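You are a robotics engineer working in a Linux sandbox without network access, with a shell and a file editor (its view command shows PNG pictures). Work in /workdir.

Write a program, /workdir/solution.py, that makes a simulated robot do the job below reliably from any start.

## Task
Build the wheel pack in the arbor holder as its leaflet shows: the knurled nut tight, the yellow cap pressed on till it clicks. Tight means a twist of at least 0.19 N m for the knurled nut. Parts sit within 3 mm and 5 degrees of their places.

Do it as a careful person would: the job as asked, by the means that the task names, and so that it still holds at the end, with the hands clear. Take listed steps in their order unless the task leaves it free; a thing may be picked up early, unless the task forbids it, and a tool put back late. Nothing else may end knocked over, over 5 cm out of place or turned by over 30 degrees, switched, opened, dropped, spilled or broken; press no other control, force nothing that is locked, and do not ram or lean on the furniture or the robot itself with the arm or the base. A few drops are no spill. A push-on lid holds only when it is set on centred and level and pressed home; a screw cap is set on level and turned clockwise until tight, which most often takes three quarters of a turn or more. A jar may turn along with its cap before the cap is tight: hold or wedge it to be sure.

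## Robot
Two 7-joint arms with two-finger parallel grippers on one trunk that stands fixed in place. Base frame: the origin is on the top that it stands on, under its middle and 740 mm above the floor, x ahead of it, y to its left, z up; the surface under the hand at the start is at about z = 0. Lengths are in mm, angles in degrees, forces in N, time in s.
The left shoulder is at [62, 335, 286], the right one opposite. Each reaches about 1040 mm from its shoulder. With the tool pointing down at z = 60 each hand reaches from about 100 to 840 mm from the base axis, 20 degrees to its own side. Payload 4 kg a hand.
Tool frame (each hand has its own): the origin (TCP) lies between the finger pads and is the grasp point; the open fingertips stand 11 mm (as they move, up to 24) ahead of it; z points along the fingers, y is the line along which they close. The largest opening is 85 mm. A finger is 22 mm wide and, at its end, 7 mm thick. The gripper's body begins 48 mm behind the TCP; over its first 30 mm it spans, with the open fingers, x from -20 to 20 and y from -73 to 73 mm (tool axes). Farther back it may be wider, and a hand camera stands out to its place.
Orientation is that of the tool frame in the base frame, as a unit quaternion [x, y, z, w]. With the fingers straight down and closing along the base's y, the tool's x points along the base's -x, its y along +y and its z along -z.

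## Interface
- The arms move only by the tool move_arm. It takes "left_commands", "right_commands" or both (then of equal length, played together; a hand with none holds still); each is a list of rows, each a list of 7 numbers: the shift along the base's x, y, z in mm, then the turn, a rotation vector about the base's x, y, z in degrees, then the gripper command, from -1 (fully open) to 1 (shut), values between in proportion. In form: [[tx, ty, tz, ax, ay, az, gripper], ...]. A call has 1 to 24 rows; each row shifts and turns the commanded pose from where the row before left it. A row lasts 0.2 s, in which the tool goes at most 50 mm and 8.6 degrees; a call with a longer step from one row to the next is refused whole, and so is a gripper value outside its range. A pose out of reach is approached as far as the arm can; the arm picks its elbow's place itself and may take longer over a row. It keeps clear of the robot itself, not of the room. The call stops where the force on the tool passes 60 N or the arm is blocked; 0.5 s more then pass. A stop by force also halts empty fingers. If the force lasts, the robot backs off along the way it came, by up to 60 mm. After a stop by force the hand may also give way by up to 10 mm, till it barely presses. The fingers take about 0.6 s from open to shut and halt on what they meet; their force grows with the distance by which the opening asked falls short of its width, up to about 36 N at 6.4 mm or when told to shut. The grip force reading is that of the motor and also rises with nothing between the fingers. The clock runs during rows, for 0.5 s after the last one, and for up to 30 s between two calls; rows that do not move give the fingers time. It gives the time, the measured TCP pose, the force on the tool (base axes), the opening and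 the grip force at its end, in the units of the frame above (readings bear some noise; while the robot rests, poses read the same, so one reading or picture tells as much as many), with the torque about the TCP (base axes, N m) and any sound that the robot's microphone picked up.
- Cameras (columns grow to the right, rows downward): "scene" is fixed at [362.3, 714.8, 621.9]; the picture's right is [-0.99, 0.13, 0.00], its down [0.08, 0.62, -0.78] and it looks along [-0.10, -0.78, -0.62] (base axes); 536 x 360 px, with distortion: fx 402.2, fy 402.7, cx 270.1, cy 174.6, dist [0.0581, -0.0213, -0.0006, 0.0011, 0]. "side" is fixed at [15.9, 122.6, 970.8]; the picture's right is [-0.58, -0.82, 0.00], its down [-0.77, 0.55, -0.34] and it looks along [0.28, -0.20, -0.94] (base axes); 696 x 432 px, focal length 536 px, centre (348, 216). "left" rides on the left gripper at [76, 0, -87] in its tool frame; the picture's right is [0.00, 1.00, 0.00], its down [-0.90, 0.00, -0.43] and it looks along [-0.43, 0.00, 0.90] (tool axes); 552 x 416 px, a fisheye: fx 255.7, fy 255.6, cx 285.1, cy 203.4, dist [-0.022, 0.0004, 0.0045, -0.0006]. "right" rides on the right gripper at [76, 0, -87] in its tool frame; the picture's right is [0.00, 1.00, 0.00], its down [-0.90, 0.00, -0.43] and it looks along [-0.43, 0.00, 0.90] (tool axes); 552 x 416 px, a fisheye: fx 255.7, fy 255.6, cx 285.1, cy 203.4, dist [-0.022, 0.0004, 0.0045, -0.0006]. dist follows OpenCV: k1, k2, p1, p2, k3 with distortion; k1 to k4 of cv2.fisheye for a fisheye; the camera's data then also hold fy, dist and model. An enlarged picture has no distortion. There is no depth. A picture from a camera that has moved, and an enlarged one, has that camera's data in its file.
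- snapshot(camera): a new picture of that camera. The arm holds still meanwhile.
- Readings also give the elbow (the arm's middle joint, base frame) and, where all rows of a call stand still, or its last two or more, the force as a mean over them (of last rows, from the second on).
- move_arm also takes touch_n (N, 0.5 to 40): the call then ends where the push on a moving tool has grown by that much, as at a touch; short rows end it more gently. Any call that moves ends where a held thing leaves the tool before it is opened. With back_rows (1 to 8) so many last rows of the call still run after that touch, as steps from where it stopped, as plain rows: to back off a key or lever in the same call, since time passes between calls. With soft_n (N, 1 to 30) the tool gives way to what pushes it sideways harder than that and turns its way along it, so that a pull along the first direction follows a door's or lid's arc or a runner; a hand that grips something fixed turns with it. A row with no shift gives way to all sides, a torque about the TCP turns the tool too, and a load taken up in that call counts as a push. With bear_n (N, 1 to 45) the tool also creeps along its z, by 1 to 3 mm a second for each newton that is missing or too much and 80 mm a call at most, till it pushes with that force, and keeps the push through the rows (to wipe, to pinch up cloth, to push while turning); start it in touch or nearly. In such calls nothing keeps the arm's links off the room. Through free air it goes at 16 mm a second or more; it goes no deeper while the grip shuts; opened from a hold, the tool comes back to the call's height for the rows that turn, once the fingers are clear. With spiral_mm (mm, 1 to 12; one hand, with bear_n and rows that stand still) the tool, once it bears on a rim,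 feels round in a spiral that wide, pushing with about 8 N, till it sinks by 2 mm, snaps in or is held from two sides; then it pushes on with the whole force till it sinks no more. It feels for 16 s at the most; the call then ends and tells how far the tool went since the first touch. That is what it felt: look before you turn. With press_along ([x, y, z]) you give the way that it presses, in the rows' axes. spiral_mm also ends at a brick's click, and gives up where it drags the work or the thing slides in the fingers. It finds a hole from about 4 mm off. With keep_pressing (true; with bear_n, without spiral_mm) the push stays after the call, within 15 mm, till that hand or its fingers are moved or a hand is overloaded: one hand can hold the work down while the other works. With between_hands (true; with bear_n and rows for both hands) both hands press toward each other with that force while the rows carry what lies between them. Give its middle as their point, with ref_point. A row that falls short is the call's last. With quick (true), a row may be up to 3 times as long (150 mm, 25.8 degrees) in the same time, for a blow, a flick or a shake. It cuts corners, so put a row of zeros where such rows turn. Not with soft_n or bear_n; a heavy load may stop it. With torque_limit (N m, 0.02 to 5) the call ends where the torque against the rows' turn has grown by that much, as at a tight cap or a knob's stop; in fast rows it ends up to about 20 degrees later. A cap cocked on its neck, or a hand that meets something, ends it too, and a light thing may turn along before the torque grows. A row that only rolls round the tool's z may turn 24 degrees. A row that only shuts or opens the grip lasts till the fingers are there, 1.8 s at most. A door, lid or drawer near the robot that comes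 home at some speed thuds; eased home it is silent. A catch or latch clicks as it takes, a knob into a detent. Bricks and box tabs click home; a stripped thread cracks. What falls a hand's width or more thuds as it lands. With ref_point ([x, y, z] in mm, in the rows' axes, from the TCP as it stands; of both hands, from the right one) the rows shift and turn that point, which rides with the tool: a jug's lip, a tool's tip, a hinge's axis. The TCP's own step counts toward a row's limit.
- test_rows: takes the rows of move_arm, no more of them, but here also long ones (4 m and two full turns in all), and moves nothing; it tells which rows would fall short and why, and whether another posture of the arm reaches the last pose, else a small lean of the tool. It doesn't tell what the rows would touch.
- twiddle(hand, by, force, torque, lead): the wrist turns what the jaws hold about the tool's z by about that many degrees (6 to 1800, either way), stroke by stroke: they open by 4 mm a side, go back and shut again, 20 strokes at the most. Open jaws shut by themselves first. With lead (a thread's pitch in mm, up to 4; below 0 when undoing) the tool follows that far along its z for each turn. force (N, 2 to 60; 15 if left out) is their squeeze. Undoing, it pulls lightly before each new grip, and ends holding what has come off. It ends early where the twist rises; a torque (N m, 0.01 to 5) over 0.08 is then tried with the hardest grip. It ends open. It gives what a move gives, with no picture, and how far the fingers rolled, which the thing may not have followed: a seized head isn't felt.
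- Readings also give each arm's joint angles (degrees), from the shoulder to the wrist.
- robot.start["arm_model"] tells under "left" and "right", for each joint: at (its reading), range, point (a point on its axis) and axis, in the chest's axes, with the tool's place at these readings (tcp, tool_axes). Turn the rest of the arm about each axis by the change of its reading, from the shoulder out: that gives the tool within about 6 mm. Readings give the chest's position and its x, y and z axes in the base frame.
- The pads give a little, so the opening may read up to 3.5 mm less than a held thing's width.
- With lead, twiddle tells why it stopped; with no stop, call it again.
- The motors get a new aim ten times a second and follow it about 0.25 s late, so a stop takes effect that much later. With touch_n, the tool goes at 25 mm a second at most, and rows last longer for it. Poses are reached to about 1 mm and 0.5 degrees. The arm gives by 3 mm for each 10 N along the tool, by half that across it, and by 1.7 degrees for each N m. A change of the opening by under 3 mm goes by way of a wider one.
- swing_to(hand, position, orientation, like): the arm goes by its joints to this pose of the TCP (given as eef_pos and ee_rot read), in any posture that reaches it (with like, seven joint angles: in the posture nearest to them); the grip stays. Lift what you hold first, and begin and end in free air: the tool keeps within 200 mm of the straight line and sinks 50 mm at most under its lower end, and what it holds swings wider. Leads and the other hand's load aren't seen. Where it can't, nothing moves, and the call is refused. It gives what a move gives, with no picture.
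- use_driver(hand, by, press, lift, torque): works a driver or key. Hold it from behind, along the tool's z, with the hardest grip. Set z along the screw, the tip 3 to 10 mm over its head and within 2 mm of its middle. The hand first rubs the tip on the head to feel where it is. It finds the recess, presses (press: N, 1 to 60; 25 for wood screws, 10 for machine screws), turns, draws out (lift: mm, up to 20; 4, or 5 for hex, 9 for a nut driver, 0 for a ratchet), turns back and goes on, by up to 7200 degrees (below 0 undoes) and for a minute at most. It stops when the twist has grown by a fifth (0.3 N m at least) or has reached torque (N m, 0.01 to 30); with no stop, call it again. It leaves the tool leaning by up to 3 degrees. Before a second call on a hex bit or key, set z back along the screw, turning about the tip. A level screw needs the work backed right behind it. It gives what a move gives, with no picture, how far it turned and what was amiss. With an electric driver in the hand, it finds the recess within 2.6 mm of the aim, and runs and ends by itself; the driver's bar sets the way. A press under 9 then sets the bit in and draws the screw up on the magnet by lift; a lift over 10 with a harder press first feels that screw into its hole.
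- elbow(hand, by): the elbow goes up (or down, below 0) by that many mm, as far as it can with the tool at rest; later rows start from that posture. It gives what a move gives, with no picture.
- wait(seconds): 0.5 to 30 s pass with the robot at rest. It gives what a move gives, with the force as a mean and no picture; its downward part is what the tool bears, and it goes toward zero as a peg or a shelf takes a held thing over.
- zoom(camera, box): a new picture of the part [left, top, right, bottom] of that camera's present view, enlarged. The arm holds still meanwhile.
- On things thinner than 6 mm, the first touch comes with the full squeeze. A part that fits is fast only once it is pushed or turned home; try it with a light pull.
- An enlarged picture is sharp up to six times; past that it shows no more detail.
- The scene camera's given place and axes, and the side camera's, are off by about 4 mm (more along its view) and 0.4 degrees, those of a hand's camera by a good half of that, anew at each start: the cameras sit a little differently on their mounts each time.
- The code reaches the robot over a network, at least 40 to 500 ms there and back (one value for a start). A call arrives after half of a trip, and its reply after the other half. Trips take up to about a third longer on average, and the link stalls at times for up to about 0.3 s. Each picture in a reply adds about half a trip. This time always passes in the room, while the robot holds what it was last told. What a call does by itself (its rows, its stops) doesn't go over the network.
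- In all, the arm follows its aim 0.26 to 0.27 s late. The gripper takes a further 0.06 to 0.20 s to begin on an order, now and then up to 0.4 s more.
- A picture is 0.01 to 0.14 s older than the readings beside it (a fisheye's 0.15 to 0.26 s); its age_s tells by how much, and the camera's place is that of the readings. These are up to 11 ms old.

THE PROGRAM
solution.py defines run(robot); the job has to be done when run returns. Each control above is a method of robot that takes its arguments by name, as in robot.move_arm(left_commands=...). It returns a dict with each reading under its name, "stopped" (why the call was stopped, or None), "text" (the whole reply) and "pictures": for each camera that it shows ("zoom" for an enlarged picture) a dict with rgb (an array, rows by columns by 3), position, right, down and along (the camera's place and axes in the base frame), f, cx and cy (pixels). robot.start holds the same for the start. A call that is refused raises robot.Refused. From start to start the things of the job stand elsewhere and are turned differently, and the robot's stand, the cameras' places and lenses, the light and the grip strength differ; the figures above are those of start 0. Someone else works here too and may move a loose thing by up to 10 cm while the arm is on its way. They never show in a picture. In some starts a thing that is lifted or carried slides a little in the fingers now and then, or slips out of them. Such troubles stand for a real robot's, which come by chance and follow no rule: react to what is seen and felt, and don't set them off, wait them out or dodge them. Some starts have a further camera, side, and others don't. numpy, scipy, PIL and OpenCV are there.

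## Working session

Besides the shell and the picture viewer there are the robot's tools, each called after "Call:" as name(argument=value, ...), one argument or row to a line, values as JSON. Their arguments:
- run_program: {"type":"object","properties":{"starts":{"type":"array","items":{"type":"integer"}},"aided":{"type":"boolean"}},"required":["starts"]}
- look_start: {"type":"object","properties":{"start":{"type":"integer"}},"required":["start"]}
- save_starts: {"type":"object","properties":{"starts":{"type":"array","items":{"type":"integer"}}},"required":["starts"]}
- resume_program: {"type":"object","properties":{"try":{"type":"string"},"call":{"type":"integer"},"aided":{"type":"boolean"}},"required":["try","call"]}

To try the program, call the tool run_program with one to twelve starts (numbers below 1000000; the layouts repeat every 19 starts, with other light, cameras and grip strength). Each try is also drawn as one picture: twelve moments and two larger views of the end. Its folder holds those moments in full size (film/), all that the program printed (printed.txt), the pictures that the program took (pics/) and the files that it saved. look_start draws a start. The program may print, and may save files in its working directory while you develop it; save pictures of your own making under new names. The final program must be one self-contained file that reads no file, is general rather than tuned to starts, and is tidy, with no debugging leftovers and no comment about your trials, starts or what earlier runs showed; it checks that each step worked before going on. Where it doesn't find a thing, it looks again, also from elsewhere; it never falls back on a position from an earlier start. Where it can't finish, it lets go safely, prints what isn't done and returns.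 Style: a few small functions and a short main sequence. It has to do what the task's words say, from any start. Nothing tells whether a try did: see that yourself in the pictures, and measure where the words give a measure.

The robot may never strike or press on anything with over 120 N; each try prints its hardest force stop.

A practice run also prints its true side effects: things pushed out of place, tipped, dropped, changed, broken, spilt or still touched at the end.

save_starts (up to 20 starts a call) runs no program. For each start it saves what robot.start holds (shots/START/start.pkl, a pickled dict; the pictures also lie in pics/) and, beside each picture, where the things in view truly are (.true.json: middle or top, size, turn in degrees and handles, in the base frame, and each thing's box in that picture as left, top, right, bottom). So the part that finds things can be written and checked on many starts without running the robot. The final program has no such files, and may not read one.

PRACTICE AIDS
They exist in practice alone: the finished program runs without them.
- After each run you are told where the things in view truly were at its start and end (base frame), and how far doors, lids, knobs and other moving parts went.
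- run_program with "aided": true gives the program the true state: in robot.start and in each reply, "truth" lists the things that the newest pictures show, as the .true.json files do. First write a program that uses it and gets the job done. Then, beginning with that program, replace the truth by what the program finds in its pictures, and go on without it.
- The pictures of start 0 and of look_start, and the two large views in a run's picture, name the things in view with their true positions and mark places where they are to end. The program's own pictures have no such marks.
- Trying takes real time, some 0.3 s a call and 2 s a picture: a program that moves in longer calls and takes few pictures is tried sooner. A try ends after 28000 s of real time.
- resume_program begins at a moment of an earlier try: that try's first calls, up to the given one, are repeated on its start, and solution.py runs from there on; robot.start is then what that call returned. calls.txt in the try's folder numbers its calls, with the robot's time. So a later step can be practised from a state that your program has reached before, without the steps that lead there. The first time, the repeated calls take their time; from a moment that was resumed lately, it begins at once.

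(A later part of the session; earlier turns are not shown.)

```bash
cd /workdir && cat src/30_vision.py src/40_finding.py
```

```text
# ---------------------------------------------------------------- pictures

BINS, CELL = 12, 2
CELLS = lattice(np.arange(-80, 760, CELL), np.arange(-700, 760, CELL), [0])[:, :, 0]
COLOURS = {  # ranges of hue (degrees), saturation and brightness (the bench has 1)
    "red": ((-20, 9), (0.45, 1), (0.25, 9)),
    "orange": ((9, 24), (0.5, 1), (0.5, 9)),
    "brass": ((36, 56), (0.42, 1), (0.35, 9)),
    "yellow": ((40, 62), (0.62, 1), (0.6, 9)),
    "green": ((110, 165), (0.3, 1), (0.25, 9)),
    "blue": ((208, 240), (0.5, 1), (0.3, 9)),
    "teal": ((180, 212), (0.18, 0.62), (0.25, 1.3)),
    "wood": ((20, 38), (0.2, 0.62), (0.45, 2)),
    "beige": ((35, 56), (0.065, 0.22), (0.6, 1.6)),
    "black": ((-60, 300), (0, 0.35), (0, 0.62)),
    "grey": ((-60, 300), (0, 0.17), (0.6, 9)),
}


def recent_property(method):
    """A property that is remembered for the last few views only, since it takes much memory."""
    return property(lru_cache(maxsize=4)(method))


def camera_of(picture):
    axes = np.stack([picture[k] for k in ("right", "down", "along")], 1)
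    return np.array(picture["position"]), Rotation.from_matrix(axes).as_matrix()


def mounted(camera, error):
    position, axes = camera
    return position + axes @ error[:3], axes @ turn(error[3:], 1)


class View:
    """An enlarged (so undistorted) picture with its camera."""

    def __init__(self, picture, arm):
        self.arm, self.told = arm, camera_of(picture)
        self.f, self.middle = picture["f"], np.array([picture["cx"], picture["cy"]]) - 0.5
        self.raw, self.size = picture["rgb"], np.array(picture["rgb"].shape[1::-1])

    @property
    def rgb(self):
        return self.raw / np.float32(self.arm.white)

    @property
    def given(self):
        """The camera's pose as the arm's readings have it."""
        return shifted(self.told, -self.arm.offset)

    @property
    def camera(self):
        """The camera's pose, corrected by the shift and turn in which its mount is off."""
        return mounted(self.given, self.arm.mount)

    def project(self, points, camera=None):
        eye, axes = camera or self.camera
        local = (points - eye) @ axes
        return self.f * local[..., :2] / np.maximum(local[..., 2:], 1) + self.middle

    def within(self, pixels, margin=2):
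        return ((pixels > margin) & (pixels < self.size - 1 - margin)).all(-1)

    def scale(self, point):
        """Pixels for each mm at that point."""
        eye, axes = self.camera
        return self.f / max((point - eye) @ axes[:, 2], 1)

    def sample(self, image, points):
        """The image's values at a lattice of points, and which of them are in view."""
        pixels = self.project(points).astype(np.float32)
        return cv2.remap(image.astype(np.float32), pixels, None, cv2.INTER_LINEAR), self.within(pixels)

    @recent_property
    def hsv(self):
        hsv = cv2.cvtColor(cv2.GaussianBlur(self.rgb, (0, 0), 0.8), cv2.COLOR_RGB2HSV)
        hsv[..., 0] = (hsv[..., 0] + 60) % 360 - 60
        bench = (hsv[..., 1] < 0.15) & (hsv[..., 2] > 70) & (hsv[..., 2] < 175)
        hsv[..., 2] /= np.median(hsv[..., 2][bench]) if bench.mean() > 0.05 else 115
        return hsv

    def mask(self, colour):
        low, high = zip(*COLOURS[colour])
        return cv2.inRange(self.hsv, low, high) > 0

    @cached_property
    def contrast(self):
        """Where grey is lighter or darker than its near surroundings."""
        light = np.uint8(np.clip(50 * np.log(self.hsv[..., 2] + 0.05) + 160, 0, 255))
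        return (cv2.absdiff(light, cv2.medianBlur(light, 45)) > 6) & (self.hsv[..., 1] < 0.25)

    @recent_property
    def edges(self):
        """Edge points; and for each direction and pixel the nearest such point and its distance."""
        image = cv2.GaussianBlur(np.log(self.rgb + 40), (0, 0), 0.9 if self.f < 700 else 1.3)
        gx, gy = cv2.Sobel(image, -1, 1, 0), cv2.Sobel(image, -1, 0, 1)
        xx, yy, xy = (gx * gx).sum(2), (gy * gy).sum(2), (gx * gy).sum(2)
        strength, normal = np.sqrt(xx + yy), np.arctan2(2 * xy, xx - yy) / 2
        across = np.dstack([np.cos(normal), np.sin(normal)])
        pixels = np.float32(np.dstack(np.indices(strength.shape)[::-1]))
        ahead, behind = (cv2.remap(strength, pixels + s * across, None, cv2.INTER_LINEAR) for s in (1, -1))
        least = np.maximum(4 * np.median(strength), 0.14 * cv2.dilate(strength, np.ones((21, 21))))
        ridge = strength > np.maximum(np.maximum(ahead, behind), least)
        pixels += across * ((ahead - behind) / (4 * strength - 2 * ahead - 2 * behind + 1e-6) * ridge)[..., None]
        points, nearest, distance, first = [], [], [], 0
        for k in range(BINS):
            chosen = ridge & (np.cos(2 * (normal - k * np.pi / BINS)) > np.cos(2 * np.pi / BINS))
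            chosen[0, 0] = True
            d, label = cv2.distanceTransformWithLabels(np.uint8(~chosen), cv2.DIST_L2, 5, labelType=cv2.DIST_LABEL_PIXEL)
            points.append(pixels[chosen])
            nearest.append(np.uint16(np.minimum(label - 1 + first, 65535)))
            distance.append(np.uint8(np.minimum(4 * d, 255)))
            first += chosen.sum()
        return np.vstack(points), np.array(nearest), np.array(distance)

    def outline(self, shape, pose, camera=None):
        """The shape's visible edge points, their pixels, their normals in the picture and their direction bins."""
        camera = camera or self.camera
        points, tangents = shape.edges(pose, camera[0])
        pixels = self.project(points, camera)
        along = unit(self.project(points + 0.1 * tangents, camera) - pixels + 1e-9)
        normals = along[:, ::-1] * [-1, 1]
        return points, pixels, normals, np.round(np.arctan2(normals[:, 1], normals[:, 0]) * BINS / np.pi).astype(int) % BINS


def match(view, shape, pose, reach):
    """Pairs the shape's edge points with the picture's: points, directions of the gaps, gaps (mm) and weights."""
    eye, axes = view.camera
    points, pixels, normals, bins = view.outline(shape, pose)
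    seen = view.within(pixels)
    points, pixels, normals, bins = points[seen], pixels[seen], normals[seen], bins[seen]
    found, nearest, _ = view.edges
    column, row = np.round(pixels).astype(int).T
    offset = found[nearest[bins, row, column]] - pixels
    plane = np.c_[normals, -((pixels - view.middle) * normals).sum(1) / view.f] @ axes.T
    scale = view.f / ((points - eye) @ axes[:, 2]) * np.linalg.norm(plane, axis=1)
    gap = (offset * normals).sum(1) / scale
    away = np.hypot(gap, np.maximum(np.linalg.norm(offset, axis=1) - 1, 0) / scale / 2)
    weight = np.maximum(1 - (away / np.maximum(reach, 1.8 / scale)) ** 2, 0) ** 2
    return points, unit(plane), gap, weight


def support(views, shape, pose, reach=0.7):
    """The share of the shape's edges that the views bear out, low unless they do so in both directions."""
    found, wanted = 0, 10
    for view in views:
        _, push, _, weight = match(view, shape, pose, reach)
        normals = push @ view.camera[1][:, :2]
        found += np.sqrt(abs(np.linalg.det(normals.T @ (normals * weight[:, None]))))
        wanted += np.sqrt(abs(np.linalg.det(normals.T @ normals)))
    return found / wanted


def refine(views, shape, pose, reaches=(4, 3, 2, 2, 1.5, 1, 1, 0.7, 0.7), freedom=np.eye(6)):
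    """Fits the pose to the edges by the motions that freedom's rows allow. Gives it with the share of edges borne out."""
    centre, axes = pose
    for reach in reaches:
        points, push, gap, weight = (np.concatenate(c) for c in zip(*(match(v, shape, (centre, axes), reach) for v in views)))
        rows = np.hstack([push, np.cross(points - centre, push) / 20]) @ freedom.T
        step = np.linalg.solve(rows.T @ (rows * weight[:, None]) + 0.2 * np.eye(len(freedom)), rows.T @ (weight * gap)) @ freedom
        centre, axes = centre + step[:3], turn(step[3:] / 20, np.degrees(1)) @ axes
    return (centre, axes), support(views, shape, (centre, axes), reaches[-1])


def search(views, shape, poses, shifts, blur=2.0, keep=4):
    """Tries each pose at each shift and gives the few whose edges lie nearest to the pictures'."""
    total, count = np.zeros((len(poses), len(shifts))), np.full((len(poses), 1), 10.0)
    for view in views:
        camera, distance = view.camera, view.edges[2]
        middle = np.mean([pose[0] for pose in poses], 0)
        moves = np.round(view.project(middle + shifts) - view.project(middle)).astype(int) @ [1, view.size[0]]
        worth = np.exp(-0.5 * (np.arange(256, dtype=np.float32) / (4 * blur * view.scale(middle))) ** 2)
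        for k, pose in enumerate(poses):
            _, pixels, _, bins = view.outline(shape, pose, camera)
            used = np.linspace(0, len(pixels) - 1, 60).astype(int)
            used = used[view.within(pixels[used])]
            index = bins[used] * distance[0].size + np.round(pixels[used]).astype(int) @ [1, view.size[0]]
            total[k] += worth[distance.take(index[:, None] + moves, mode="clip")].sum(0)
            count[k] += len(used)
    score = total / count
    return [(poses[k][0] + shifts[score[k].argmax()], poses[k][1]) for k in np.argsort(-score.max(1))[:keep]]


def best_fit(views, shape, poses, **options):
    return max((refine(views, shape, pose, **options) for pose in poses), key=lambda fit: fit[1])


def polished(views, shape, poses, freedom=np.eye(6), **options):
    """The best fit from these poses, then nudged every way and fitted again for as long as that improves it."""
    best = best_fit(views, shape, poses, freedom=freedom, **options)
    while True:
        (centre, axes), lever = best[0], max(shape.radius, shape.high)
        poses = [(centre + step[:3], turn(step[3:] / lever, np.degrees(1)) @ axes) for step in np.vstack([freedom, -freedom]) * 1.8]
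        better = best_fit(views, shape, poses, freedom=freedom, reaches=(1.5, 1, 1, 0.7, 0.7))
        if better[1] < best[1] + 0.005:
            return best
        best = better


def mosaic(views, images, points):
    """The mean of the views' images at a lattice of points."""
    total, seen = 0, 0
    for view, image in zip(views, images):
        values, within = view.sample(image, points)
        total, seen = total + values * within, seen + within
    return total / np.maximum(seen, 1)


def peaks(views, masks, height, radius, most, allowed=True):
    """The places at that height where the views agree best that their masks are set."""
    points = CELLS + height * Z
    share = ndimage.gaussian_filter(mosaic(views, masks, points) * allowed, 0.6 * radius / CELL)
    top = (share == ndimage.maximum_filter(share, 7)) & (share > 0.03)
    return points[top][np.argsort(-share[top])[:most]]


def showing(views, point, most=4):
    """The views that show the point best."""
    views = [view for view in views if view.within(view.project(point), 12)]
    return sorted(views, key=lambda view: -view.scale(point) * (view.camera[0] - point)[2] / np.linalg.norm(view.camera[0] - point))[:most]


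# ---------------------------------------------------------------- finding things

UPRIGHT = np.eye(6)[[0, 1, 2, 5]]


def around(reach, step, heights=(0,)):
    span = np.arange(-reach, reach + 0.01, step)
    return lattice(span, span, heights).reshape(-1, 3)


def find_holder(views):
    def fitted(view, point, reach):
        poses = [(point * [1, 1, 0], turn(Z, yaw)) for yaw in range(-90, 90, 3)]
        return best_fit([view], HOLDER, search([view], HOLDER, poses, around(reach, 1.5), blur=1), reaches=(2, 1.5, 1, 1), freedom=UPRIGHT)

    seeds = peaks(views, [view.mask("teal") for view in views], BOARD, 75, 3)
    fits = [fitted(view, fitted(view, seed, 39)[0][0], 21) for seed in seeds for view in showing(views, seed)]
    (centre, axes), score = max(fits, key=lambda fit: fit[1], default=((0 * Z, np.eye(3)), 0))
    return (centre * [1, 1, 0], axes), score


def calibrate(views, rough):
    """From one camera's views of the holder from several sides: the holder's pose, and how the camera's mount is off."""
    marks = lattice((-30, 30), (-30, 30), (BOARD, SOCKET_TOP)).reshape(-1, 3)
    poses = [(rough[0] + z * Z, rough[1] @ turn(Z, yaw)) for z in range(-9, 10, 3) for yaw in (-1.5, 0, 1.5)]
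    fits = [best_fit([view], HOLDER, search([view], HOLDER, poses, around(15, 0.6), blur=0.5),
                     reaches=(1, 1, 0.7, 0.7, 0.5, 0.5), freedom=UPRIGHT) for view in views]
    seen = [(view, view.project(placed(pose, marks))) for view, (pose, score) in zip(views, fits) if score > 0.35]
    if len(seen) < 3:
        return None

    def holder(x):
        return rough[0] + [x[0], x[1], 0], rough[1] @ turn(Z, x[2])

    def errors(x):
        gaps = [view.project(placed(holder(x), marks), mounted(view.given, x[3:])) - pixels for view, pixels in seen]
        return np.r_[np.ravel(gaps), x[3:] / [2, 2, 3, 0.25, 0.25, 0.25]]

    x = least_squares(errors, np.zeros(9), loss="soft_l1").x
    return holder(x), x[3:]


def resting_poses(part, point):
    """The ways in which the part may rest with its middle over the point, and its lowest end level with it."""
    if part.shape is ARBOR:
        tilts, step = (0, 20, 40, 58, 72, 82, 91, 97, 104), 6
    else:
        tilts, step = range(0, 91 if part.shape.symmetric else 181, 15), 15
    axes = [turn(Z, yaw) @ turn(Y, tilt) for tilt in tilts
            for yaw in np.linspace(0, 360, 1 + int(360 / step * np.sin(np.radians(tilt))), endpoint=False)]
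    return [(point + Z * part.shape.depth(a[:, 2]), a) for a in axes]


def colour_share(views, part, pose):
    """How much of the part's surface at this pose has the part's colour."""
    skin = part.shape.skin[::7]
    points = placed(pose, skin[(np.abs(skin[:, 2]) <= FLANGE) | (part.shape is not ARBOR)])[None]
    values, seen = zip(*(view.sample(view.mask(part.colour), points) for view in views))
    return (np.array(values) * seen).sum() / (np.sum(seen) + 1)


def rated(views, part, fit):
    """The fit, with its score lowered unless the part's colour shows there too."""
    return fit[0], fit[1] * min(1.0, colour_share(views, part, fit[0]) / 0.4)


def fit_near(views, part, point, floor=0, fit=polished):
    """The pose near the point, resting at about the floor's height, that explains the views best; and its score."""
    poses = resting_poses(part, np.r_[point[:2], floor])
    shifts = around(max(16, 0.8 * part.shape.radius), 2, (0, BOARD, PEDESTAL))
    return rated(views, part, fit(views, part.shape, search(views, part.shape, poses, shifts)))


def find(views, part, others, ground):
    """Looks for the part wherever the ground is low and free of the other parts. Gives its likeliest pose and the score."""
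    def plausible(pose, score):
        points = placed(pose, part.shape.skin[::5])
        afloat = (points[:, 2] - ground[cell_of(points)]).min() > 6
        doubted = any(np.linalg.norm(pose[0] - place) < 15 for place in part.missed) or any(other.covers(pose[0]) for other in others)
        return pose, score * 0.6 ** (int(afloat) + int(doubted))

    masks = [view.contrast if part.colour == "grey" else view.mask(part.colour) for view in views]
    height, dull = PEDESTAL + 10 if part.shape.radius > 24 else 20, part.colour in ("grey", "black")
    fits = []
    for seed in sorted(peaks(views, masks, height, min(part.shape.radius, 30), 50 if dull else 8, ground < 40), key=lambda seed: seed[1]):
        near = showing(views, seed)
        if len(near) > 1 and not any(other.covers(seed) for other in others):
            fits.append((*plausible(*fit_near(near, part, seed, fit=best_fit)), near))
    fits = [plausible(*rated(near, part, polished(near, part.shape, [pose]))) for pose, _, near in sorted(fits, key=lambda fit: -fit[1])[:3]]
    return max(fits, key=lambda fit: fit[1], default=(None, 0))


def foot_pose(views, pose):
    """The arbor's pose, turned about its axis so that its x and y lie along the sides of its square foot.

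    It goes by the directions of the foot's faint edges, since a shadow shifts the ones that lie on the bench.
    """
    starts, ends = np.array(outline(OCTAGON, -36) + [((x, y, -35), (x, y, -7)) for x, y in OCTAGON], float).transpose(1, 0, 2)
    lines, offsets = np.linspace(starts, ends, 16, axis=1), np.linspace(-1, 1, 9) * np.repeat([2.0, 0.8], 8)[:, None]

    def sharpness(view, pose):
        eye = placed(inverse(pose), view.camera[0])
        bands = lines[:, :, None] + (offsets[..., None] * unit(np.cross(ends - starts, eye - starts))[:, None])[:, None]
        light = np.log(view.sample(view.hsv[..., 2], placed(pose, bands).reshape(256, 9, 3))[0] + 0.05).reshape(16, 16, 9)
        slopes = np.clip(np.diff(light) / np.diff(offsets)[:, None], -0.13, 0.13)
        shown = unhidden(lines.reshape(-1, 3), eye, in_foot).reshape(16, 16, 1)
        return np.abs((slopes * shown).sum(1)).max(1) @ np.linalg.norm(ends - starts, axis=1)

    poses = [(pose[0], pose[1] @ turn(Z, yaw)) for yaw in range(90)]
    scores = [sum(sharpness(view, pose) for view in views) for pose in poses]
    return poses[ndimage.gaussian_filter1d(scores, 1, mode="wrap").argmax()]


def between_pads(view, shape, hand, believed):
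    """The pose of a held part, which may have slid and turned along the pads; its score; and how far it has gone."""
    pads, sight = hand[1][:, 1], frame(believed[0] - view.camera[0]).T
    pivot = placed(hand, 12 * Z) if shape is ARBOR else believed[0]
    across = np.c_[sight[:2], np.zeros((2, 3))]
    free = np.vstack([across, np.r_[0, 0, 0, pads]])

    def gone(pose):
        x, y, z = placed(pose, placed(inverse(believed), pivot)) - pivot
        return np.linalg.norm([x, y, max(z, -0.4 * z)]) + 0.3 * angle(pose[1][:, 2], believed[1][:, 2])

    def fitted(pose, freedom=free):
        return refine([view], shape, pose, (2, 1.5, 1, 1, 0.7, 0.5, 0.5), freedom)

    def worth(fit):
        return fit[1] - 0.015 * min(gone(fit[0]), 10)

    def may_swing(by):
        lever = placed(believed, BALANCE * Z) - pivot
        return shape is ARBOR and (by @ lever)[2] < lever[2]

    turns = [turn(pads, tilt) for tilt in range(-90, 91, 3) if abs(tilt) <= 30 or may_swing(turn(pads, tilt))]
    poses = [(pivot + by @ (believed[0] - pivot) - drop * Z, by @ believed[1]) for by in turns for drop in (0, 5, 10, 15)]
    slid = max(map(fitted, search([view], shape, poses, around(6, 1) @ sight, blur=0.7, keep=10)), key=worth)[0]
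    slid = max((fitted(shifted(slid, depth * unit(slid[0] - view.camera[0]))) for depth in np.arange(-9, 9.1, 1.5)), key=worth)
    still = fitted(believed, free if shape is ARBOR else across)
    pose, score = slid if worth(slid) > worth(still) + 0.06 else still
    return pose, score, gone(pose)
```

```bash
cd /workdir && awk '/===== fit cup/{f=1} /===== fit brass/{f=0} f' runs/026_start101/log.txt | grep -v " swing " | cut -c1-250 | head -90
```

```text
[375 841s] ===== fit cup wheel real 1206s mem 332
[375 841s] plan cup wheel right cost 0.4 lean -0 tcp [ 0.   0.  19.8] open 85.0 z [   0.   -0. -100.] x [ 66. -76.   0.] 0.6s
[376 843s]     r move_ 3x[0. 0. 0. 0. 0. 0.]  [353.4, -40.0, 290.6] F [0.4, -0.2, 0.5] M [-0.03, -0.01, 0.01] w 85.2   
[383 855s] inspect cup wheel 0.81 0.81 [ 450.1 -330.2   38.1] tilt 0.6 yaw 4.1 TRUE [450.0, -330.0, 38.0] 0 0.0
[383 855s] plan cup wheel right cost 0.4 lean -0 tcp [ 0.   0.  19.8] open 85.0 z [   1.   -1. -100.] x [ 70. -72.   1.] 0.6s
[384 858s]     r move_ 3x[0. 0. 0. 0. 0. 0.]  [489.6, -398.7, 273.8] F [-0.1, 0.3, 0.3] M [0.0, 0.0, 0.01] w 85.2   
[386 867s]     r move_ 6x[  -0.7   -0.8 -164.9    0.1    0.3    0. ]  [448.4, -328.6, 96.4] F [0.0, -0.3, -0.4] M [-0.01, 0.01, -0.01] w 85.2   
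[387 868s]     r move_ 1x[ 1.3 -1.2  1.4 -0.1 -0.2  0.1]  [450.8, -330.2, 98.1] F [0.0, -0.5, -0.3] M [0.0, 0.07, 0.0] w 85.2   
[388 868s]     r move_ 1x[-1.1  0.4 -0.3 -0.1 -0.2  0.1]  [449.4, -330.0, 97.6] F [0.3, -1.0, 0.0] M [-0.01, 0.04, -0.03] w 85.2   
[391 872s]     r move_ 6x[  1.    1.3 -14.8  -0.    0.2  -0.4]  [450.4, -330.2, 83.5] F [0.8, 0.3, 0.0] M [-0.07, -0.01, -0.01] w 85.2   
[392 873s]     r move_ 6x[  0.    0.5 -13.7  -0.    0.2   0.1]  [450.4, -329.0, 69.9] F [-0.4, 0.1, 0.1] M [0.0, 0.05, -0.01] w 85.2   
[393 875s]     r move_ 5x[  0.1  -0.7 -12.1   0.2  -0.3   0.2]  [450.1, -329.9, 57.6] F [0.0, 0.5, 0.2] M [0.04, 0.01, -0.01] w 85.2   
[394 877s]     r move_ 3x[0. 0. 0. 0. 0. 0.]  [450.4, -329.4, 57.6] F [0.1, 0.1, -0.9] M [0.0, 0.0, 0.0] w 74.5   
[394 877s] gripped hover score 0.78 shift [0.5 0.3 0. ]
[395 878s]     r move_ 5x[ 0.  0. 20.  0.  0.  0.]  [451.4, -330.8, 77.4] F [-0.2, 0.9, -0.8] M [-0.03, -0.01, 0.01] w 74.5   
[396 881s]     r move_ 14x[  0.    0.  196.3   0.    0.    0. ]  [450.6, -330.3, 228.5] F [-0.7, 0.2, 2.1] M [-0.02, 0.01, -0.01] w 0.2  STOP stopped in row 13 (right hand): the held thing left the tool; the commanded pose is now th 
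[396 881s] pick FAILED the cup wheel slipped
[396 881s] fit FAILED the cup wheel slipped
[396 881s] free_hand: slipped 0.2 175.01352868247872
[397 882s]     r move_ 3x[ 0.   0.  34.4  0.   0.   0. ]  [451.1, -331.5, 262.6] F [0.3, 0.7, -0.2] M [0.01, -0.02, 0.01] w 0.2   
[397 882s] ===== fit cup wheel real 1243s mem 332
[397 882s] relocate cup wheel [ 451.1 -330.7  209. ]
[424 914s] find cup wheel 0.58 [ 397.  -462.4   14.5] tilt 177.8 yaw 81.6 TRUE [398.0, -462.0, 14.0] 180 72.0 10s
[424 914s] plan None 0.4s
[424 914s] plan cup wheel right cost 21.6 lean 140 tcp [-1.1 -0.  -7.4] open 85.0 z [  4. -65. -76.] x [  0.  76. -65.] 3.5s
[425 930s]     r move_ 3x[0. 0. 0. 0. 0. 0.]  [430.0, -240.1, 299.9] F [-0.2, -0.4, 0.1] M [0.02, -0.01, 0.01] w 85.2   
[432 949s] inspect cup wheel 0.60 0.60 [ 397.9 -462.2   15.1] tilt 179.9 yaw 70.3 TRUE [398.0, -462.0, 14.0] 180 72.0
[432 949s] plan None 0.4s
[432 949s] plan cup wheel right cost 17.0 lean 140 tcp [-1.1 -0.  -6.4] open 85.0 z [-41. -49. -77.] x [ 49.  59. -64.] 3.8s
[433 956s]     r move_ 3x[0. 0. 0. 0. 0. 0.]  [305.5, -461.6, 273.7] F [0.4, 0.1, -0.1] M [-0.04, 0.01, 0.04] w 85.2   
[436 976s]     r move_ 8x[  -0.     0.  -210.2    0.1   -0.1   -0.1]  [414.4, -441.0, 52.3] F [-0.3, 0.7, -0.7] M [0.03, -0.06, 0.03] w 85.2   
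[439 979s]     r move_ 6x[ -5.4  -7.  -12.   -0.2   0.   -0.1]  [410.6, -448.6, 39.3] F [-0.3, -1.0, 0.9] M [0.01, 0.0, 0.01] w 85.2   
[440 981s]     r move_ 6x[-6.9 -5.9 -8.6 -0.3  0.   0. ]  [401.8, -454.6, 31.0] F [0.1, -1.0, 0.4] M [0.02, 0.0, 0.0] w 85.2   
[441 982s]     r move_ 5x[-3.1 -5.8 -9.5  0.3 -0.1  0. ]  [399.5, -460.3, 20.7] F [0.4, -0.1, 0.4] M [0.0, 0.0, 0.02] w 85.2   
[442 983s]     r move_ 1x[-0.8 -0.1  0.8  0.3 -0.  -0. ]  [399.3, -460.2, 22.0] F [-0.5, -0.4, -0.1] M [0.01, 0.02, 0.01] w 85.2   
[443 985s]     r move_ 3x[0. 0. 0. 0. 0. 0.]  [399.5, -460.0, 24.2] F [1.0, 1.3, 4.9] M [0.03, 0.05, -0.1] w 74.0   
[443 985s] gripped hover score 0.46 shift [0.1 1.  0. ]
[444 987s]     r move_ 6x[ 0.  0. 20.  0.  0.  0.]  [399.3, -460.0, 44.2] F [-1.3, -0.4, 2.3] M [0.04, -0.11, 0.07] w 27.3   
[444 987s] pick FAILED the cup wheel slipped
[444 987s] fit FAILED the cup wheel slipped
[444 987s] free_hand: slipped 27.3 13.964401455671336
[445 988s]     r move_ 15x[  0.   0. 219.   0.   0.   0.]  [399.0, -460.0, 42.8] F [-0.5, -0.2, -0.4] M [0.02, 0.01, 0.02] w 0.0  STOP stopped in row 1 (right hand): the held thing left the tool; the commanded pose is now the 
[445 988s] free_hand FAILED the cup wheel slipped
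[445 988s] free_hand: slipped 0.0 13.47680220978993
[446 991s]     r move_ 15x[  0.    0.  219.4   0.    0.    0. ]  [399.4, -459.8, 263.0] F [0.4, -1.0, 0.4] M [-0.03, 0.02, 0.05] w 0.0   
[446 991s] ===== fit cup wheel real 1352s mem 332
[446 991s] relocate cup wheel [ 397.8 -461.4   33.7]
[473 1020s] find cup wheel 0.60 [ 370.6 -493.5   15.5] tilt 177.9 yaw 82.8 TRUE [377.0, -493.0, 14.0] 180 72.0 9s
[473 1020s] plan None 0.4s
[473 1020s] plan cup wheel right cost 17.3 lean 140 tcp [-1.1 -0.  -7.4] open 85.0 z [-44. -44. -78.] x [ 58.  52. -62.] 3.7s
[474 1035s]     r move_ 3x[0. 0. 0. 0. 0. 0.]  [430.5, -239.9, 300.1] F [-0.2, 0.6, -0.3] M [0.01, -0.04, -0.02] w 85.4   
[481 1055s] inspect cup wheel 0.64 0.64 [ 371.5 -493.7   15.1] tilt 179.9 yaw 75.2 TRUE [377.0, -493.0, 14.0] 180 72.0
[481 1055s] plan None 0.3s
[481 1055s] plan cup wheel right cost 16.9 lean 140 tcp [-1.1 -0.  -6.4] open 85.0 z [-45. -46. -77.] x [ 54.  54. -64.] 3.7s
[482 1061s]     r move_ 3x[0. 0. 0. 0. 0. 0.]  [280.1, -493.4, 274.4] F [0.2, -0.1, 0.1] M [-0.01, -0.02, 0.02] w 85.4   
[485 1080s]     r move_ 7x[  -0.5    0.  -209.7    0.3   -0.2    0. ]  [390.2, -473.4, 51.8] F [-0.3, -0.4, 0.5] M [-0.01, 0.02, 0.0] w 85.4   
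[486 1081s]     r move_ 1x[ 0.1 -1.4  0.4 -0.2 -0.1  0.1]  [390.4, -475.3, 52.6] F [0.0, -0.8, -1.0] M [0.01, 0.01, 0.01] w 85.4   
[488 1082s] grip FAILED the cup wheel has moved
[488 1082s] pick FAILED the cup wheel has moved
[488 1082s] fit FAILED the cup wheel has moved
[489 1086s]     r move_ 14x[  0.    0.  209.8   0.    0.    0. ]  [389.6, -477.0, 263.5] F [0.0, 0.0, 0.7] M [0.02, -0.02, 0.01] w 85.4   
[489 1086s] ===== fit cup wheel real 1446s mem 332
[489 1086s] plan None 0.3s
[489 1086s] plan cup wheel right cost 17.4 lean 140 tcp [-1.1 -0.  -6.4] open 85.0 z [-16. -62. -77.] x [ 20.  74. -64.] 3.7s
[490 1092s]     r move_ 3x[0. 0. 0. 0. 0. 0.]  [389.5, -477.0, 263.0] F [0.0, 0.5, -0.3] M [0.02, 0.01, 0.02] w 85.4   
[496 1103s] inspect FAILED the cup wheel is not where it was seen 0.13 0.00
[496 1103s] pick FAILED the cup wheel is not where it was seen
[496 1103s] fit FAILED the cup wheel is not where it was seen
[496 1103s] ===== fit cup wheel real 1465s mem 332
[496 1103s] relocate cup wheel [ 371.5 -493.7   15.1]
[523 1136s] find cup wheel 0.58 [ 290.3 -511.5   13.7] tilt 178.5 yaw 23.2 TRUE [291.0, -511.0, 14.0] 180 73.0 10s
[523 1136s] plan None 0.4s
[523 1136s] plan cup wheel right cost 20.6 lean 140 tcp [-1.1 -0.  -7.4] open 85.0 z [-62.   6. -78.] x [ 77. -10. -63.] 3.1s
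[524 1150s]     r move_ 3x[0. 0. 0. 0. 0. 0.]  [430.1, -240.0, 299.7] F [0.1, -0.4, -0.2] M [-0.01, 0.0, 0.01] w 85.4   
[532 1170s] inspect cup wheel 0.59 0.59 [ 291.4 -511.5   15.4] tilt 179.7 yaw 2.3 TRUE [291.0, -511.0, 14.0] 180 73.0
[532 1170s] plan None 0.4s
[532 1170s] plan cup wheel right cost 16.8 lean 140 tcp [-1.1 -0.  -6.4] open 85.0 z [-59. -24. -77.] x [ 71.  29. -64.] 3.7s
[533 1176s]     r move_ 3x[0. 0. 0. 0. 0. 0.]  [337.0, -431.9, 274.0] F [-0.2, 0.2, 0.2] M [0.04, 0.03, 0.02] w 85.4   
[535 1188s]     r move_ 7x[  -0.5    0.3 -209.5   -0.1   -0.1   -0.2]  [316.6, -502.0, 52.1] F [-0.4, -0.5, -0.3] M [0.01, 0.03, -0.01] w 85.4   
[538 1191s]     r move_ 6x[ -8.3  -2.1 -11.4  -0.1   0.2   0.4]  [306.8, -503.9, 42.0] F [0.2, 0.5, -0.3] M [0.05, 0.01, 0.01] w 85.4   
[539 1193s]     r move_ 6x[ -6.1  -3.3 -11.    0.4   0.1  -0.2]  [299.6, -507.3, 30.3] F [0.0, 0.4, -0.6] M [0.0, -0.02, -0.01] w 85.4   
[540 1194s]     r move_ 5x[-6.  -2.8 -8.5 -0.2 -0.3 -0.2]  [294.6, -510.3, 21.9] F [0.5, 0.0, 0.2] M [-0.01, -0.01, 0.04] w 85.4   
[541 1196s]     r move_ 3x[0. 0. 0. 0. 0. 0.]  [294.6, -510.1, 22.0] F [0.2, 0.2, -0.4] M [0.04, -0.03, -0.04] w 73.9   
[541 1196s] gripped hover score 0.32 shift [1.2 1.  0. ]
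[542 1198s]     r move_ 6x[ 0.  0. 20.  0.  0.  0.]  [295.3, -510.3, 42.5] F [-0.3, 0.0, -0.7] M [-0.02, 0.0, -0.01] w 73.9   
[543 1202s]     r move_ 15x[  0.    0.  218.4   0.    0.    0. ]  [295.5, -510.9, 261.3] F [0.0, 0.3, -0.8] M [0.04, -0.02, 0.01] w 73.9   
[545 1203s] hold [ 1.7 -0.   8.9] axis [64.1  0.  76.7] score 0.51 change 2.6 [ 291.6 -512.3  252.7] tilt 179.6 yaw 22.0 TRUE [292.0, -512.0, 253.0] 180 73.0
[545 1203s] fit FAILED the cup wheel needs another grip
[545 1203s] set_down cup wheel
[548 1219s]     r move_ 8x[  -0.2   -0.9 -228.     0.2   -0.1   -0. ]  [468.8, -152.2, 53.6] F [-0.7, -0.4, -0.6] M [-0.01, -0.01, -0.01] w 73.9   
```

```bash
cd /workdir && for s in 95 101 102 106 108 114 120 121; do echo "== $s"; awk '/===== fit arbor/{f=1} /===== fit blue/{f=0} f' runs/026_start$s/log.txt | grep -v "^\[[0-9]* [0-9]*s\]     \|route" | grep "plan\|hold\|set_down\|inspect\|slid\|seat" | cut -c1-210; done
```

```text
== 95
[89 171s] plan arbor right cost 29.0 lean -90 tcp [  3.7 -21.1  92. ] open 31.8 z [-13.  -2. -99.] x [   1. -100.    2.] 22.1s
[89 171s] plan arbor left cost 9.7 lean 80 tcp [-3.7 20.8 37.7] open 31.8 z [-13. -20. -97.] x [ -3.  98. -20.] 14.0s
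[97 215s] inspect arbor 0.57 0.57 [287.  214.9  23.1] tilt 90.9 yaw 1.8 TRUE [287.0, 215.0, 23.0] 91 0.0
[97 215s] plan arbor left cost 16.4 lean -75 tcp [22.2 -8.1 40.3] open 31.8 z [-21. -28. -94.] x [  6. -96.  27.] 3.9s
[97 215s] plan arbor left cost 11.3 lean 80 tcp [-19.8   7.2  37.7] open 31.8 z [-22. -19. -96.] x [ -5.  98. -18.] 5.0s
[110 256s] hold [-33.5   0.   33.2] axis [ 96.2   0.  -27.4] score 0.43 change 3.7 [286.5 214.1 172.1] tilt 84.9 yaw 81.4 TRUE [287.0, 214.0, 173.0] 84 2.0
[110 256s] set_down arbor
[117 282s] plan arbor left cost 0.6 lean 15 tcp [ -3.5   2.  114.9] open 31.8 z [  9. -24. -97.] x [ 33. -91.  26.] 1.9s
[127 314s] inspect arbor 0.61 0.61 [ 314.3 -337.    91.9] tilt 0.0 yaw 42.0 TRUE [315.0, -337.0, 92.0] 0 43.0
[127 314s] plan arbor left cost 0.6 lean 15 tcp [ -3.8   1.4 114.9] open 31.8 z [ 10. -24. -97.] x [ 36. -90.  26.] 2.4s
[141 346s] hold [-30.   -0.  123.2] axis [ 26.    0.  -96.6] score 0.66 change 4.6 [ 314.1 -336.8  231.9] tilt 0.3 yaw 42.1 TRUE [314.0, -337.0, 231.0] 1 42.0
[146 359s] hold [-29.4   0.  123.6] axis [ 25.4  -0.  -96.7] score 0.65 change 0.2 [314.6  39.7 154. ] tilt 0.5 yaw 89.9 TRUE [315.0, 40.0, 153.0] 1 0.0
[160 381s] slid, short 0.7
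[170 406s] seat True 0.66 0.66 [-0.3  0.6 -0. ] [314.5  40.7 114. ] tilt 0.0 yaw 90.0 TRUE [315.0, 40.0, 114.0] 0 0.0
== 101
[85 146s] plan None 14.1s
[85 146s] plan arbor left cost 21.3 lean 100 tcp [-12.3  -0.   -5.2] open 60 z [  1.  15. -99.] x [ 2. 99. 15.] 16.7s
[94 192s] inspect arbor 0.50 0.50 [352.4 287.6  22.6] tilt 91.1 yaw 0.5 TRUE [352.0, 287.0, 23.0] 91 0.0
[94 192s] plan None 7.1s
[94 192s] plan arbor left cost 21.6 lean 100 tcp [-13.2   7.6  -2.7] open 60 z [ -7.  16. -99.] x [ 3. 99. 15.] 10.5s
[106 238s] set_down arbor
[113 270s] plan arbor left cost 4.3 lean 80 tcp [-13.2   7.6  28.7] open 31.8 z [ 25.  14. -96.] x [-83. -48. -29.] 1.5s
[121 291s] inspect arbor 0.62 0.62 [217.1 -76.2  17.4] tilt 97.2 yaw 41.5 TRUE [216.0, -76.0, 17.0] 97 44.0
[121 291s] plan arbor left cost 4.4 lean 80 tcp [-13.2   7.6  28.7] open 31.8 z [ 27.  12. -95.] x [-82. -49. -30.] 1.6s
[134 323s] hold [-25.8  -0.   20.6] axis [ 98.7   0.  -16.1] score 0.44 change 0.7 [216.7 -75.7 166.1] tilt 97.8 yaw 42.5 TRUE [217.0, -76.0, 167.0] 97 44.0
[139 335s] hold [-25.8  -0.   20.6] axis [ 98.6   0.  -16.7] score 0.46 change 0.5 [ 365.  -110.5  153.9] tilt 0.3 yaw 89.9 TRUE [365.0, -110.0, 154.0] 0 86.0
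[143 341s] slid, short 27.0
[145 345s] slid, short -0.3
[156 374s] seat True 0.64 0.64 [ 0.1  0.1 -0.2] [ 365.4 -109.9  113.8] tilt 0.0 yaw 90.0 TRUE [365.0, -110.0, 114.0] 0 2.0
[156 374s] plan red spacer right cost 5.6 lean 30 tcp [-7.3 -0.  21.7] open 44 z [ -4.  48. -88.] x [-8. 87. 48.] 5.0s
== 102
[87 150s] plan arbor left cost 38.8 lean -75 tcp [20.4 -3.6 97.5] open 26.8 z [ 17. -38. -91.] x [ -8. -92.  37.] 10.5s
[87 150s] plan arbor right cost 21.3 lean 140 tcp [-1.4  7.9 -0.6] open 60 z [ -8.  68. -73.] x [15. 73. 67.] 14.5s
[96 198s] inspect arbor 0.58 0.57 [511.2 400.9  17. ] tilt 97.2 yaw 2.5 TRUE [510.0, 401.0, 17.0] 97 2.0
[96 198s] plan None 6.1s
[96 198s] plan arbor right cost 20.8 lean 140 tcp [-5.2  6.2 -3.6] open 60 z [ -4.  68. -73.] x [11. 73. 68.] 9.1s
[111 249s] set_down arbor
[117 274s] plan arbor left cost 3.3 lean 56 tcp [-9.8  8.2 34.6] open 31.8 z [-14. -65. -75.] x [ -9.  76. -64.] 1.7s
[128 303s] inspect arbor 0.54 0.54 [465.4 -43.5  17.3] tilt 97.1 yaw 5.0 TRUE [465.0, -43.0, 17.0] 97 5.0
[128 303s] plan arbor left cost 3.7 lean -60 tcp [  8.6 -10.2  33.7] open 31.8 z [ -9. -60. -79.] x [  6. -80.  60.] 1.7s
[143 342s] hold [23.1  0.  28.8] axis [-87.9   0.  -47.7] score 0.42 change 1.0 [464.  -45.2 165.5] tilt 98.7 yaw 6.3 TRUE [464.0, -45.0, 167.0] 97 5.0
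[148 354s] hold [23.1 -0.  28.8] axis [-87.7  -0.  -48. ] score 0.43 change 0.2 [365.7 -10.9 152.6] tilt 0.3 yaw 90.0 TRUE [365.0, -12.0, 153.0] 1 0.0
[153 361s] slid, short 0.4
[163 386s] seat True 0.66 0.66 [-0.2 -0.   0.1] [365.1  -9.9 114.1] tilt 0.0 yaw 0.0 TRUE [365.0, -10.0, 114.0] 0 1.0
[163 386s] plan knurled nut right cost 4.0 lean -15 tcp [ 3.7  0.  21.9] open 46 z [  4. -22. -98.] x [-27.  94. -22.] 2.9s
== 106
[117 268s] plan arbor left cost 12.9 lean -75 tcp [20.4 -3.6 49.5] open 26.8 z [ 27. -31. -91.] x [ 32. -86.  39.] 2.9s
[117 268s] plan arbor left cost 4.4 lean 70 tcp [-16.3   5.9  32.3] open 31.8 z [ 44. -32. -84.] x [-24.  86. -46.] 1.0s
[125 291s] inspect arbor 0.56 0.56 [532.  399.8  17.1] tilt 97.2 yaw 24.5 TRUE [531.0, 399.0, 17.0] 97 24.0
[125 291s] plan arbor left cost 20.0 lean 56 tcp [-3.1 17.5 56. ] open 26.8 z [ 36. -56. -74.] x [-21.  73. -65.] 4.9s
[125 291s] plan arbor left cost 4.6 lean 70 tcp [-17.3  -0.   32.3] open 31.8 z [ 44. -31. -84.] x [-24.  87. -44.] 1.4s
[140 327s] hold [-25.    0.   27.2] axis [ 94.1   0.  -33.9] score 0.40 change 0.4 [533.4 398.3 168.2] tilt 97.3 yaw 1.3 TRUE [533.0, 399.0, 168.0] 97 24.0
[140 327s] set_down arbor
[148 355s] plan arbor right cost 0.5 lean -0 tcp [  0.   -0.  115.4] open 31.8 z [   0.    0. -100.] x [-35. -94.  -0.] 1.8s
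[160 387s] inspect arbor 0.57 0.57 [ 474.2 -359.9   93. ] tilt 0.3 yaw 34.0 TRUE [474.0, -360.0, 92.0] 0 34.0
[160 387s] plan arbor right cost 0.0 lean -0 tcp [  0.    0.  115.4] open 31.8 z [   0.    0. -100.] x [83. 56.  1.] 2.0s
[174 419s] hold [ -2.6   0.  115.4] axis [   1.6    0.  -100. ] score 0.42 change 1.0 [ 473.4 -359.6  241.7] tilt 0.4 yaw 33.7 TRUE [474.0, -360.0, 240.0] 0 34.0
[178 428s] hold [ -2.3   0.  115.5] axis [   1.1    0.  -100. ] score 0.49 change 0.6 [365.1  -8.1 153.4] tilt 0.4 yaw 90.0 TRUE [365.0, -8.0, 152.0] 1 1.0
[193 450s] slid, short 0.4
[203 474s] seat True 0.63 0.63 [-0.1 -0.3  0.4] [365.4 -10.  114.4] tilt 0.0 yaw 0.0 TRUE [365.0, -10.0, 114.0] 0 0.0
[203 474s] plan black spacer right cost 2.6 lean 15 tcp [-3.8 -0.  23.1] open 44 z [ 24. -15. -96.] x [-85. -51. -13.] 2.7s
[203 474s] plan brass bush right cost 0.7 lean 15 tcp [-3.8 -0.  19.1] open 44 z [-17.  17. -97.] x [ 97. -15. -19.] 0.7s
[203 474s] plan knurled nut left cost 1.4 lean 15 tcp [-3.7 -0.  18.9] open 46 z [-19. -15. -97.] x [ 61.  75. -24.] 1.0s
== 108
[88 148s] plan None 17.5s
[88 148s] plan arbor left cost 14.5 lean -110 tcp [18.9 -6.9 26.7] open 31.8 z [ 20. -30. -93.] x [-98.   1. -21.] 24.4s
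[98 199s] inspect arbor 0.52 0.52 [544.1 249.7  17.2] tilt 97.0 yaw 3.6 TRUE [544.0, 250.0, 17.0] 97 4.0
[98 199s] plan None 5.7s
[98 199s] plan arbor left cost 14.5 lean -110 tcp [ 10.1 -17.4  26.7] open 31.8 z [ 19. -44. -88.] x [-98.  -4. -19.] 5.8s
[112 241s] hold [32.8  0.  10.5] axis [-94.1  -0.   34. ] score 0.46 change 0.6 [543.9 247.7 167.3] tilt 96.8 yaw 3.3 TRUE [544.0, 248.0, 167.0] 97 4.0
[112 241s] set_down arbor
[120 265s] plan arbor right cost 5.7 lean -75 tcp [  7.5 -12.9  30. ] open 31.8 z [ 37.   0. -93.] x [93.  0. 37.] 2.1s
[130 290s] inspect arbor 0.55 0.55 [ 357.6 -103.8   17.9] tilt 97.4 yaw 80.0 TRUE [358.0, -103.0, 17.0] 97 5.0
[130 290s] plan None 8.5s
[130 290s] plan arbor left cost 3.6 lean 70 tcp [-7.2 12.6 31.3] open 31.8 z [ 46.  13. -88.] x [-89.   6. -46.] 3.0s
[147 340s] hold [-24.3  -0.   25.2] axis [ 94.   0. -34.] score 0.44 change 0.7 [ 358.2 -103.1  165.4] tilt 97.4 yaw 5.0 TRUE [359.0, -103.0, 166.0] 97 5.0
[147 340s] set_down arbor
[156 366s] plan arbor left cost 1.8 lean 30 tcp [-1.3  7.6 65.4] open 31.8 z [-38. -32. -87.] x [-66. -55.  50.] 2.4s
[163 381s] inspect arbor 0.67 0.67 [ 205.9 -390.9   92.5] tilt 0.3 yaw 29.1 TRUE [206.0, -391.0, 92.0] 0 30.0
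[163 381s] plan arbor left cost 1.7 lean 30 tcp [-1.3  7.6 65.4] open 31.8 z [-39. -32. -86.] x [-67. -54.  50.] 2.5s
[179 415s] hold [-27.4  -0.   60. ] axis [ 52.    0.  -85.4] score 0.60 change 1.3 [ 205.9 -391.9  242.1] tilt 0.8 yaw 29.2 TRUE [206.0, -392.0, 241.0] 0 30.0
[183 425s] hold [-27.   -0.   60.2] axis [ 51.2   0.  -85.9] score 0.52 change 0.6 [314.  -10.3 154.6] tilt 0.8 yaw 0.2 TRUE [314.0, -10.0, 154.0] 1 1.0
[187 430s] slid, short 0.5
[197 452s] seat True 0.64 0.64 [-0.1 -0.2 -0.1] [314.7 -10.7 113.9] tilt 0.0 yaw 0.0 TRUE [315.0, -10.0, 114.0] 0 0.0
[197 452s] plan brass bush right cost 1.6 lean 15 tcp [-3.8 -0.  25.1] open 44 z [ 14. -22. -96.] x [ 43.  89. -14.] 1.0s
== 114
[89 179s] plan arbor right cost 30.1 lean -90 tcp [  3.7 -21.1  92. ] open 31.8 z [-12.  -3. -99.] x [   1. -100.    3.] 20.2s
[89 179s] plan arbor left cost 9.8 lean 80 tcp [-3.7 20.8 37.7] open 31.8 z [-11. -20. -97.] x [ -3.  98. -20.] 7.4s
[97 225s] inspect arbor 0.47 0.47 [287.  215.8  23.2] tilt 90.3 yaw 0.8 TRUE [287.0, 215.0, 23.0] 91 0.0
[97 225s] plan arbor left cost 16.3 lean -90 tcp [ 18.6 -10.7  60. ] open 31.8 z [  -6.   -1. -100.] x [   1. -100.    1.] 4.4s
[97 225s] plan arbor left cost 11.2 lean 80 tcp [-19.8   7.2  37.7] open 31.8 z [-23. -18. -96.] x [ -5.  98. -17.] 7.2s
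[112 270s] hold [-23.6  -0.   53.8] axis [ 72.2   0.  -69.2] score 0.50 change 17.4 [286.2 213.2 178.4] tilt 57.2 yaw 44.3 TRUE [287.0, 214.0, 180.0] 57 7.0
[113 272s] set_down arbor
[119 291s] plan arbor left cost 0.0 lean -0 tcp [  0.   -0.  115.4] open 31.8 z [   0.   -0. -100.] x [ 64. -77.   0.] 1.7s
[127 315s] inspect arbor 0.56 0.56 [419.5   2.5  91.6] tilt 0.2 yaw 41.7 TRUE [419.0, 2.0, 92.0] 0 41.0
[127 315s] plan arbor left cost 0.0 lean -0 tcp [  0.    0.  115.4] open 31.8 z [   0.    0. -100.] x [75. 67.  0.] 1.7s
[142 350s] hold [ -0.5  -0.  115.3] axis [   0.6    0.  -100. ] score 0.57 change 0.6 [420.6   2.5 243.5] tilt 0.2 yaw 41.5 TRUE [421.0, 2.0, 244.0] 0 41.0
[146 359s] hold [ -0.1  -0.  115.4] axis [   0.    0. -100.] score 0.61 change 0.5 [314.3  41.9 154.9] tilt 0.4 yaw 89.8 TRUE [314.0, 42.0, 155.0] 0 89.0
[152 369s] slid, short 0.1
[161 386s] seat True 0.60 0.60 [ 0.5 -0.4 -0. ] [315.3  40.2 114. ] tilt 0.0 yaw 0.0 TRUE [315.0, 40.0, 114.0] 0 0.0
== 120
[85 141s] plan None 25.5s
[85 141s] plan arbor left cost 23.4 lean 100 tcp [-15.3  -0.   -5.7] open 60 z [  3.  15. -99.] x [ 1. 99. 15.] 55.3s
[94 187s] inspect arbor 0.50 0.50 [352.6 286.5  20. ] tilt 93.2 yaw 3.3 TRUE [352.0, 287.0, 23.0] 91 0.0
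[94 187s] plan None 12.5s
[94 187s] plan arbor left cost 21.7 lean 100 tcp [-13.2   7.6  -2.7] open 60 z [ -5.  12. -99.] x [ 4. 99. 12.] 16.9s
[105 233s] set_down arbor
[111 264s] plan arbor left cost 4.3 lean 80 tcp [-13.2   7.6  28.7] open 31.8 z [ 25.  15. -96.] x [-83. -48. -29.] 1.6s
[119 285s] inspect arbor 0.59 0.59 [215.4 -77.1  17. ] tilt 97.2 yaw 41.4 TRUE [215.0, -77.0, 17.0] 97 42.0
[119 285s] plan arbor left cost 4.4 lean 80 tcp [-13.2   7.6  28.7] open 31.8 z [ 29.  10. -95.] x [-82. -50. -30.] 1.5s
[133 318s] hold [-25.7  -0.   20.2] axis [ 98.8   0.  -15.5] score 0.39 change 1.1 [215.5 -76.3 165.2] tilt 98.4 yaw 42.8 TRUE [216.0, -76.0, 167.0] 97 41.0
[138 330s] hold [-25.6  -0.   20.4] axis [ 98.9   0.  -14.8] score 0.39 change 0.7 [ 364.2 -110.4  153.8] tilt 0.2 yaw 0.4 TRUE [365.0, -109.0, 153.0] 2 2.0
[146 341s] slid, short 0.6
[157 368s] seat True 0.60 0.60 [ 0.5  0.3 -0.4] [ 365.4 -109.8  113.6] tilt 0.0 yaw 0.1 TRUE [365.0, -110.0, 114.0] 0 1.0
[157 368s] plan red spacer right cost 6.6 lean -45 tcp [12.5  0.  18.5] open 44 z [ -7.  69. -72.] x [  8. -71. -70.] 4.9s
== 121
[87 167s] plan arbor left cost 46.0 lean -75 tcp [23.2 -4.1 98.3] open 26.8 z [ 13. -38. -92.] x [ -7. -93.  37.] 19.5s
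[87 167s] plan arbor left cost 45.5 lean -75 tcp [23.2 -4.1 98.3] open 26.8 z [ 13. -38. -92.] x [ -7. -93.  37.] 20.8s
[95 218s] inspect arbor 0.49 0.48 [510.7 401.3  17. ] tilt 96.7 yaw 2.1 TRUE [510.0, 401.0, 17.0] 97 2.0
[95 218s] plan None 4.4s
[95 218s] plan arbor left cost 21.4 lean 100 tcp [-9.8 11.6 49.3] open 31.8 z [-11.   6. -99.] x [  6. 100.   6.] 8.0s
[109 260s] hold [-51.4  -0.    5.9] axis [97.9  0.  20.4] score 0.30 change 1.3 [510.6 401.6 166.2] tilt 98.3 yaw 2.8 TRUE [511.0, 402.0, 167.0] 97 2.0
[109 260s] set_down arbor
[115 280s] plan arbor left cost 3.8 lean -45 tcp [ 8.4 -7.  36.9] open 31.8 z [-12. -79. -60.] x [ 12. -62.  78.] 1.7s
[123 301s] inspect arbor 0.42 0.42 [463.9 -44.4  17.7] tilt 96.9 yaw 8.1 TRUE [464.0, -44.0, 17.0] 97 7.0
[123 301s] plan arbor left cost 3.7 lean 70 tcp [-12.6   7.2  31.3] open 31.8 z [-13. -45. -88.] x [ -3.  89. -45.] 2.7s
[130 330s] plan arbor left cost 3.7 lean -60 tcp [11.6 -6.7 33.7] open 31.8 z [-12. -60. -79.] x [  5. -80.  60.] 1.6s
[138 350s] inspect FAILED the arbor is not where it was seen 0.03 0.00
[165 390s] plan arbor left cost 4.1 lean 48 tcp [-2.  11.3 44.3] open 31.8 z [  3. -76. -65.] x [-10.  65. -76.] 1.9s
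[173 424s] inspect arbor 0.49 0.49 [ 476.2 -135.2   17.4] tilt 96.8 yaw 19.2 TRUE [476.0, -135.0, 17.0] 97 2.0
[173 424s] plan arbor right cost 2.9 lean 48 tcp [-9.9  5.7 36.3] open 31.8 z [ 13. -74. -66.] x [ -1.  66. -75.] 1.5s
[190 466s] hold [-18.6   0.   33.6] axis [ 74.3   0.  -67. ] score 0.51 change 0.8 [ 476.5 -135.9  167.6] tilt 96.5 yaw 18.7 TRUE [476.0, -136.0, 168.0] 97 2.0
[194 481s] hold [-18.3   0.   33.8] axis [ 74.1  -0.  -67.1] score 0.47 change 1.0 [365.9 -11.5 153.5] tilt 0.2 yaw 89.7 TRUE [365.0, -11.0, 154.0] 1 3.0
[199 489s] slid, short 26.7
[202 494s] slid, short 26.8
[205 501s] slid, short 0.0
[215 526s] seat True 0.54 0.54 [-0.4  0.6  0.1] [364.8  -9.2 114.1] tilt 0.0 yaw 0.1 TRUE [365.0, -10.0, 114.0] 0 89.0
[215 526s] plan knurled nut right cost 3.5 lean -15 tcp [ 3.7  0.  21.9] open 46 z [  3. -23. -97.] x [-15.  96. -23.] 2.4s
```

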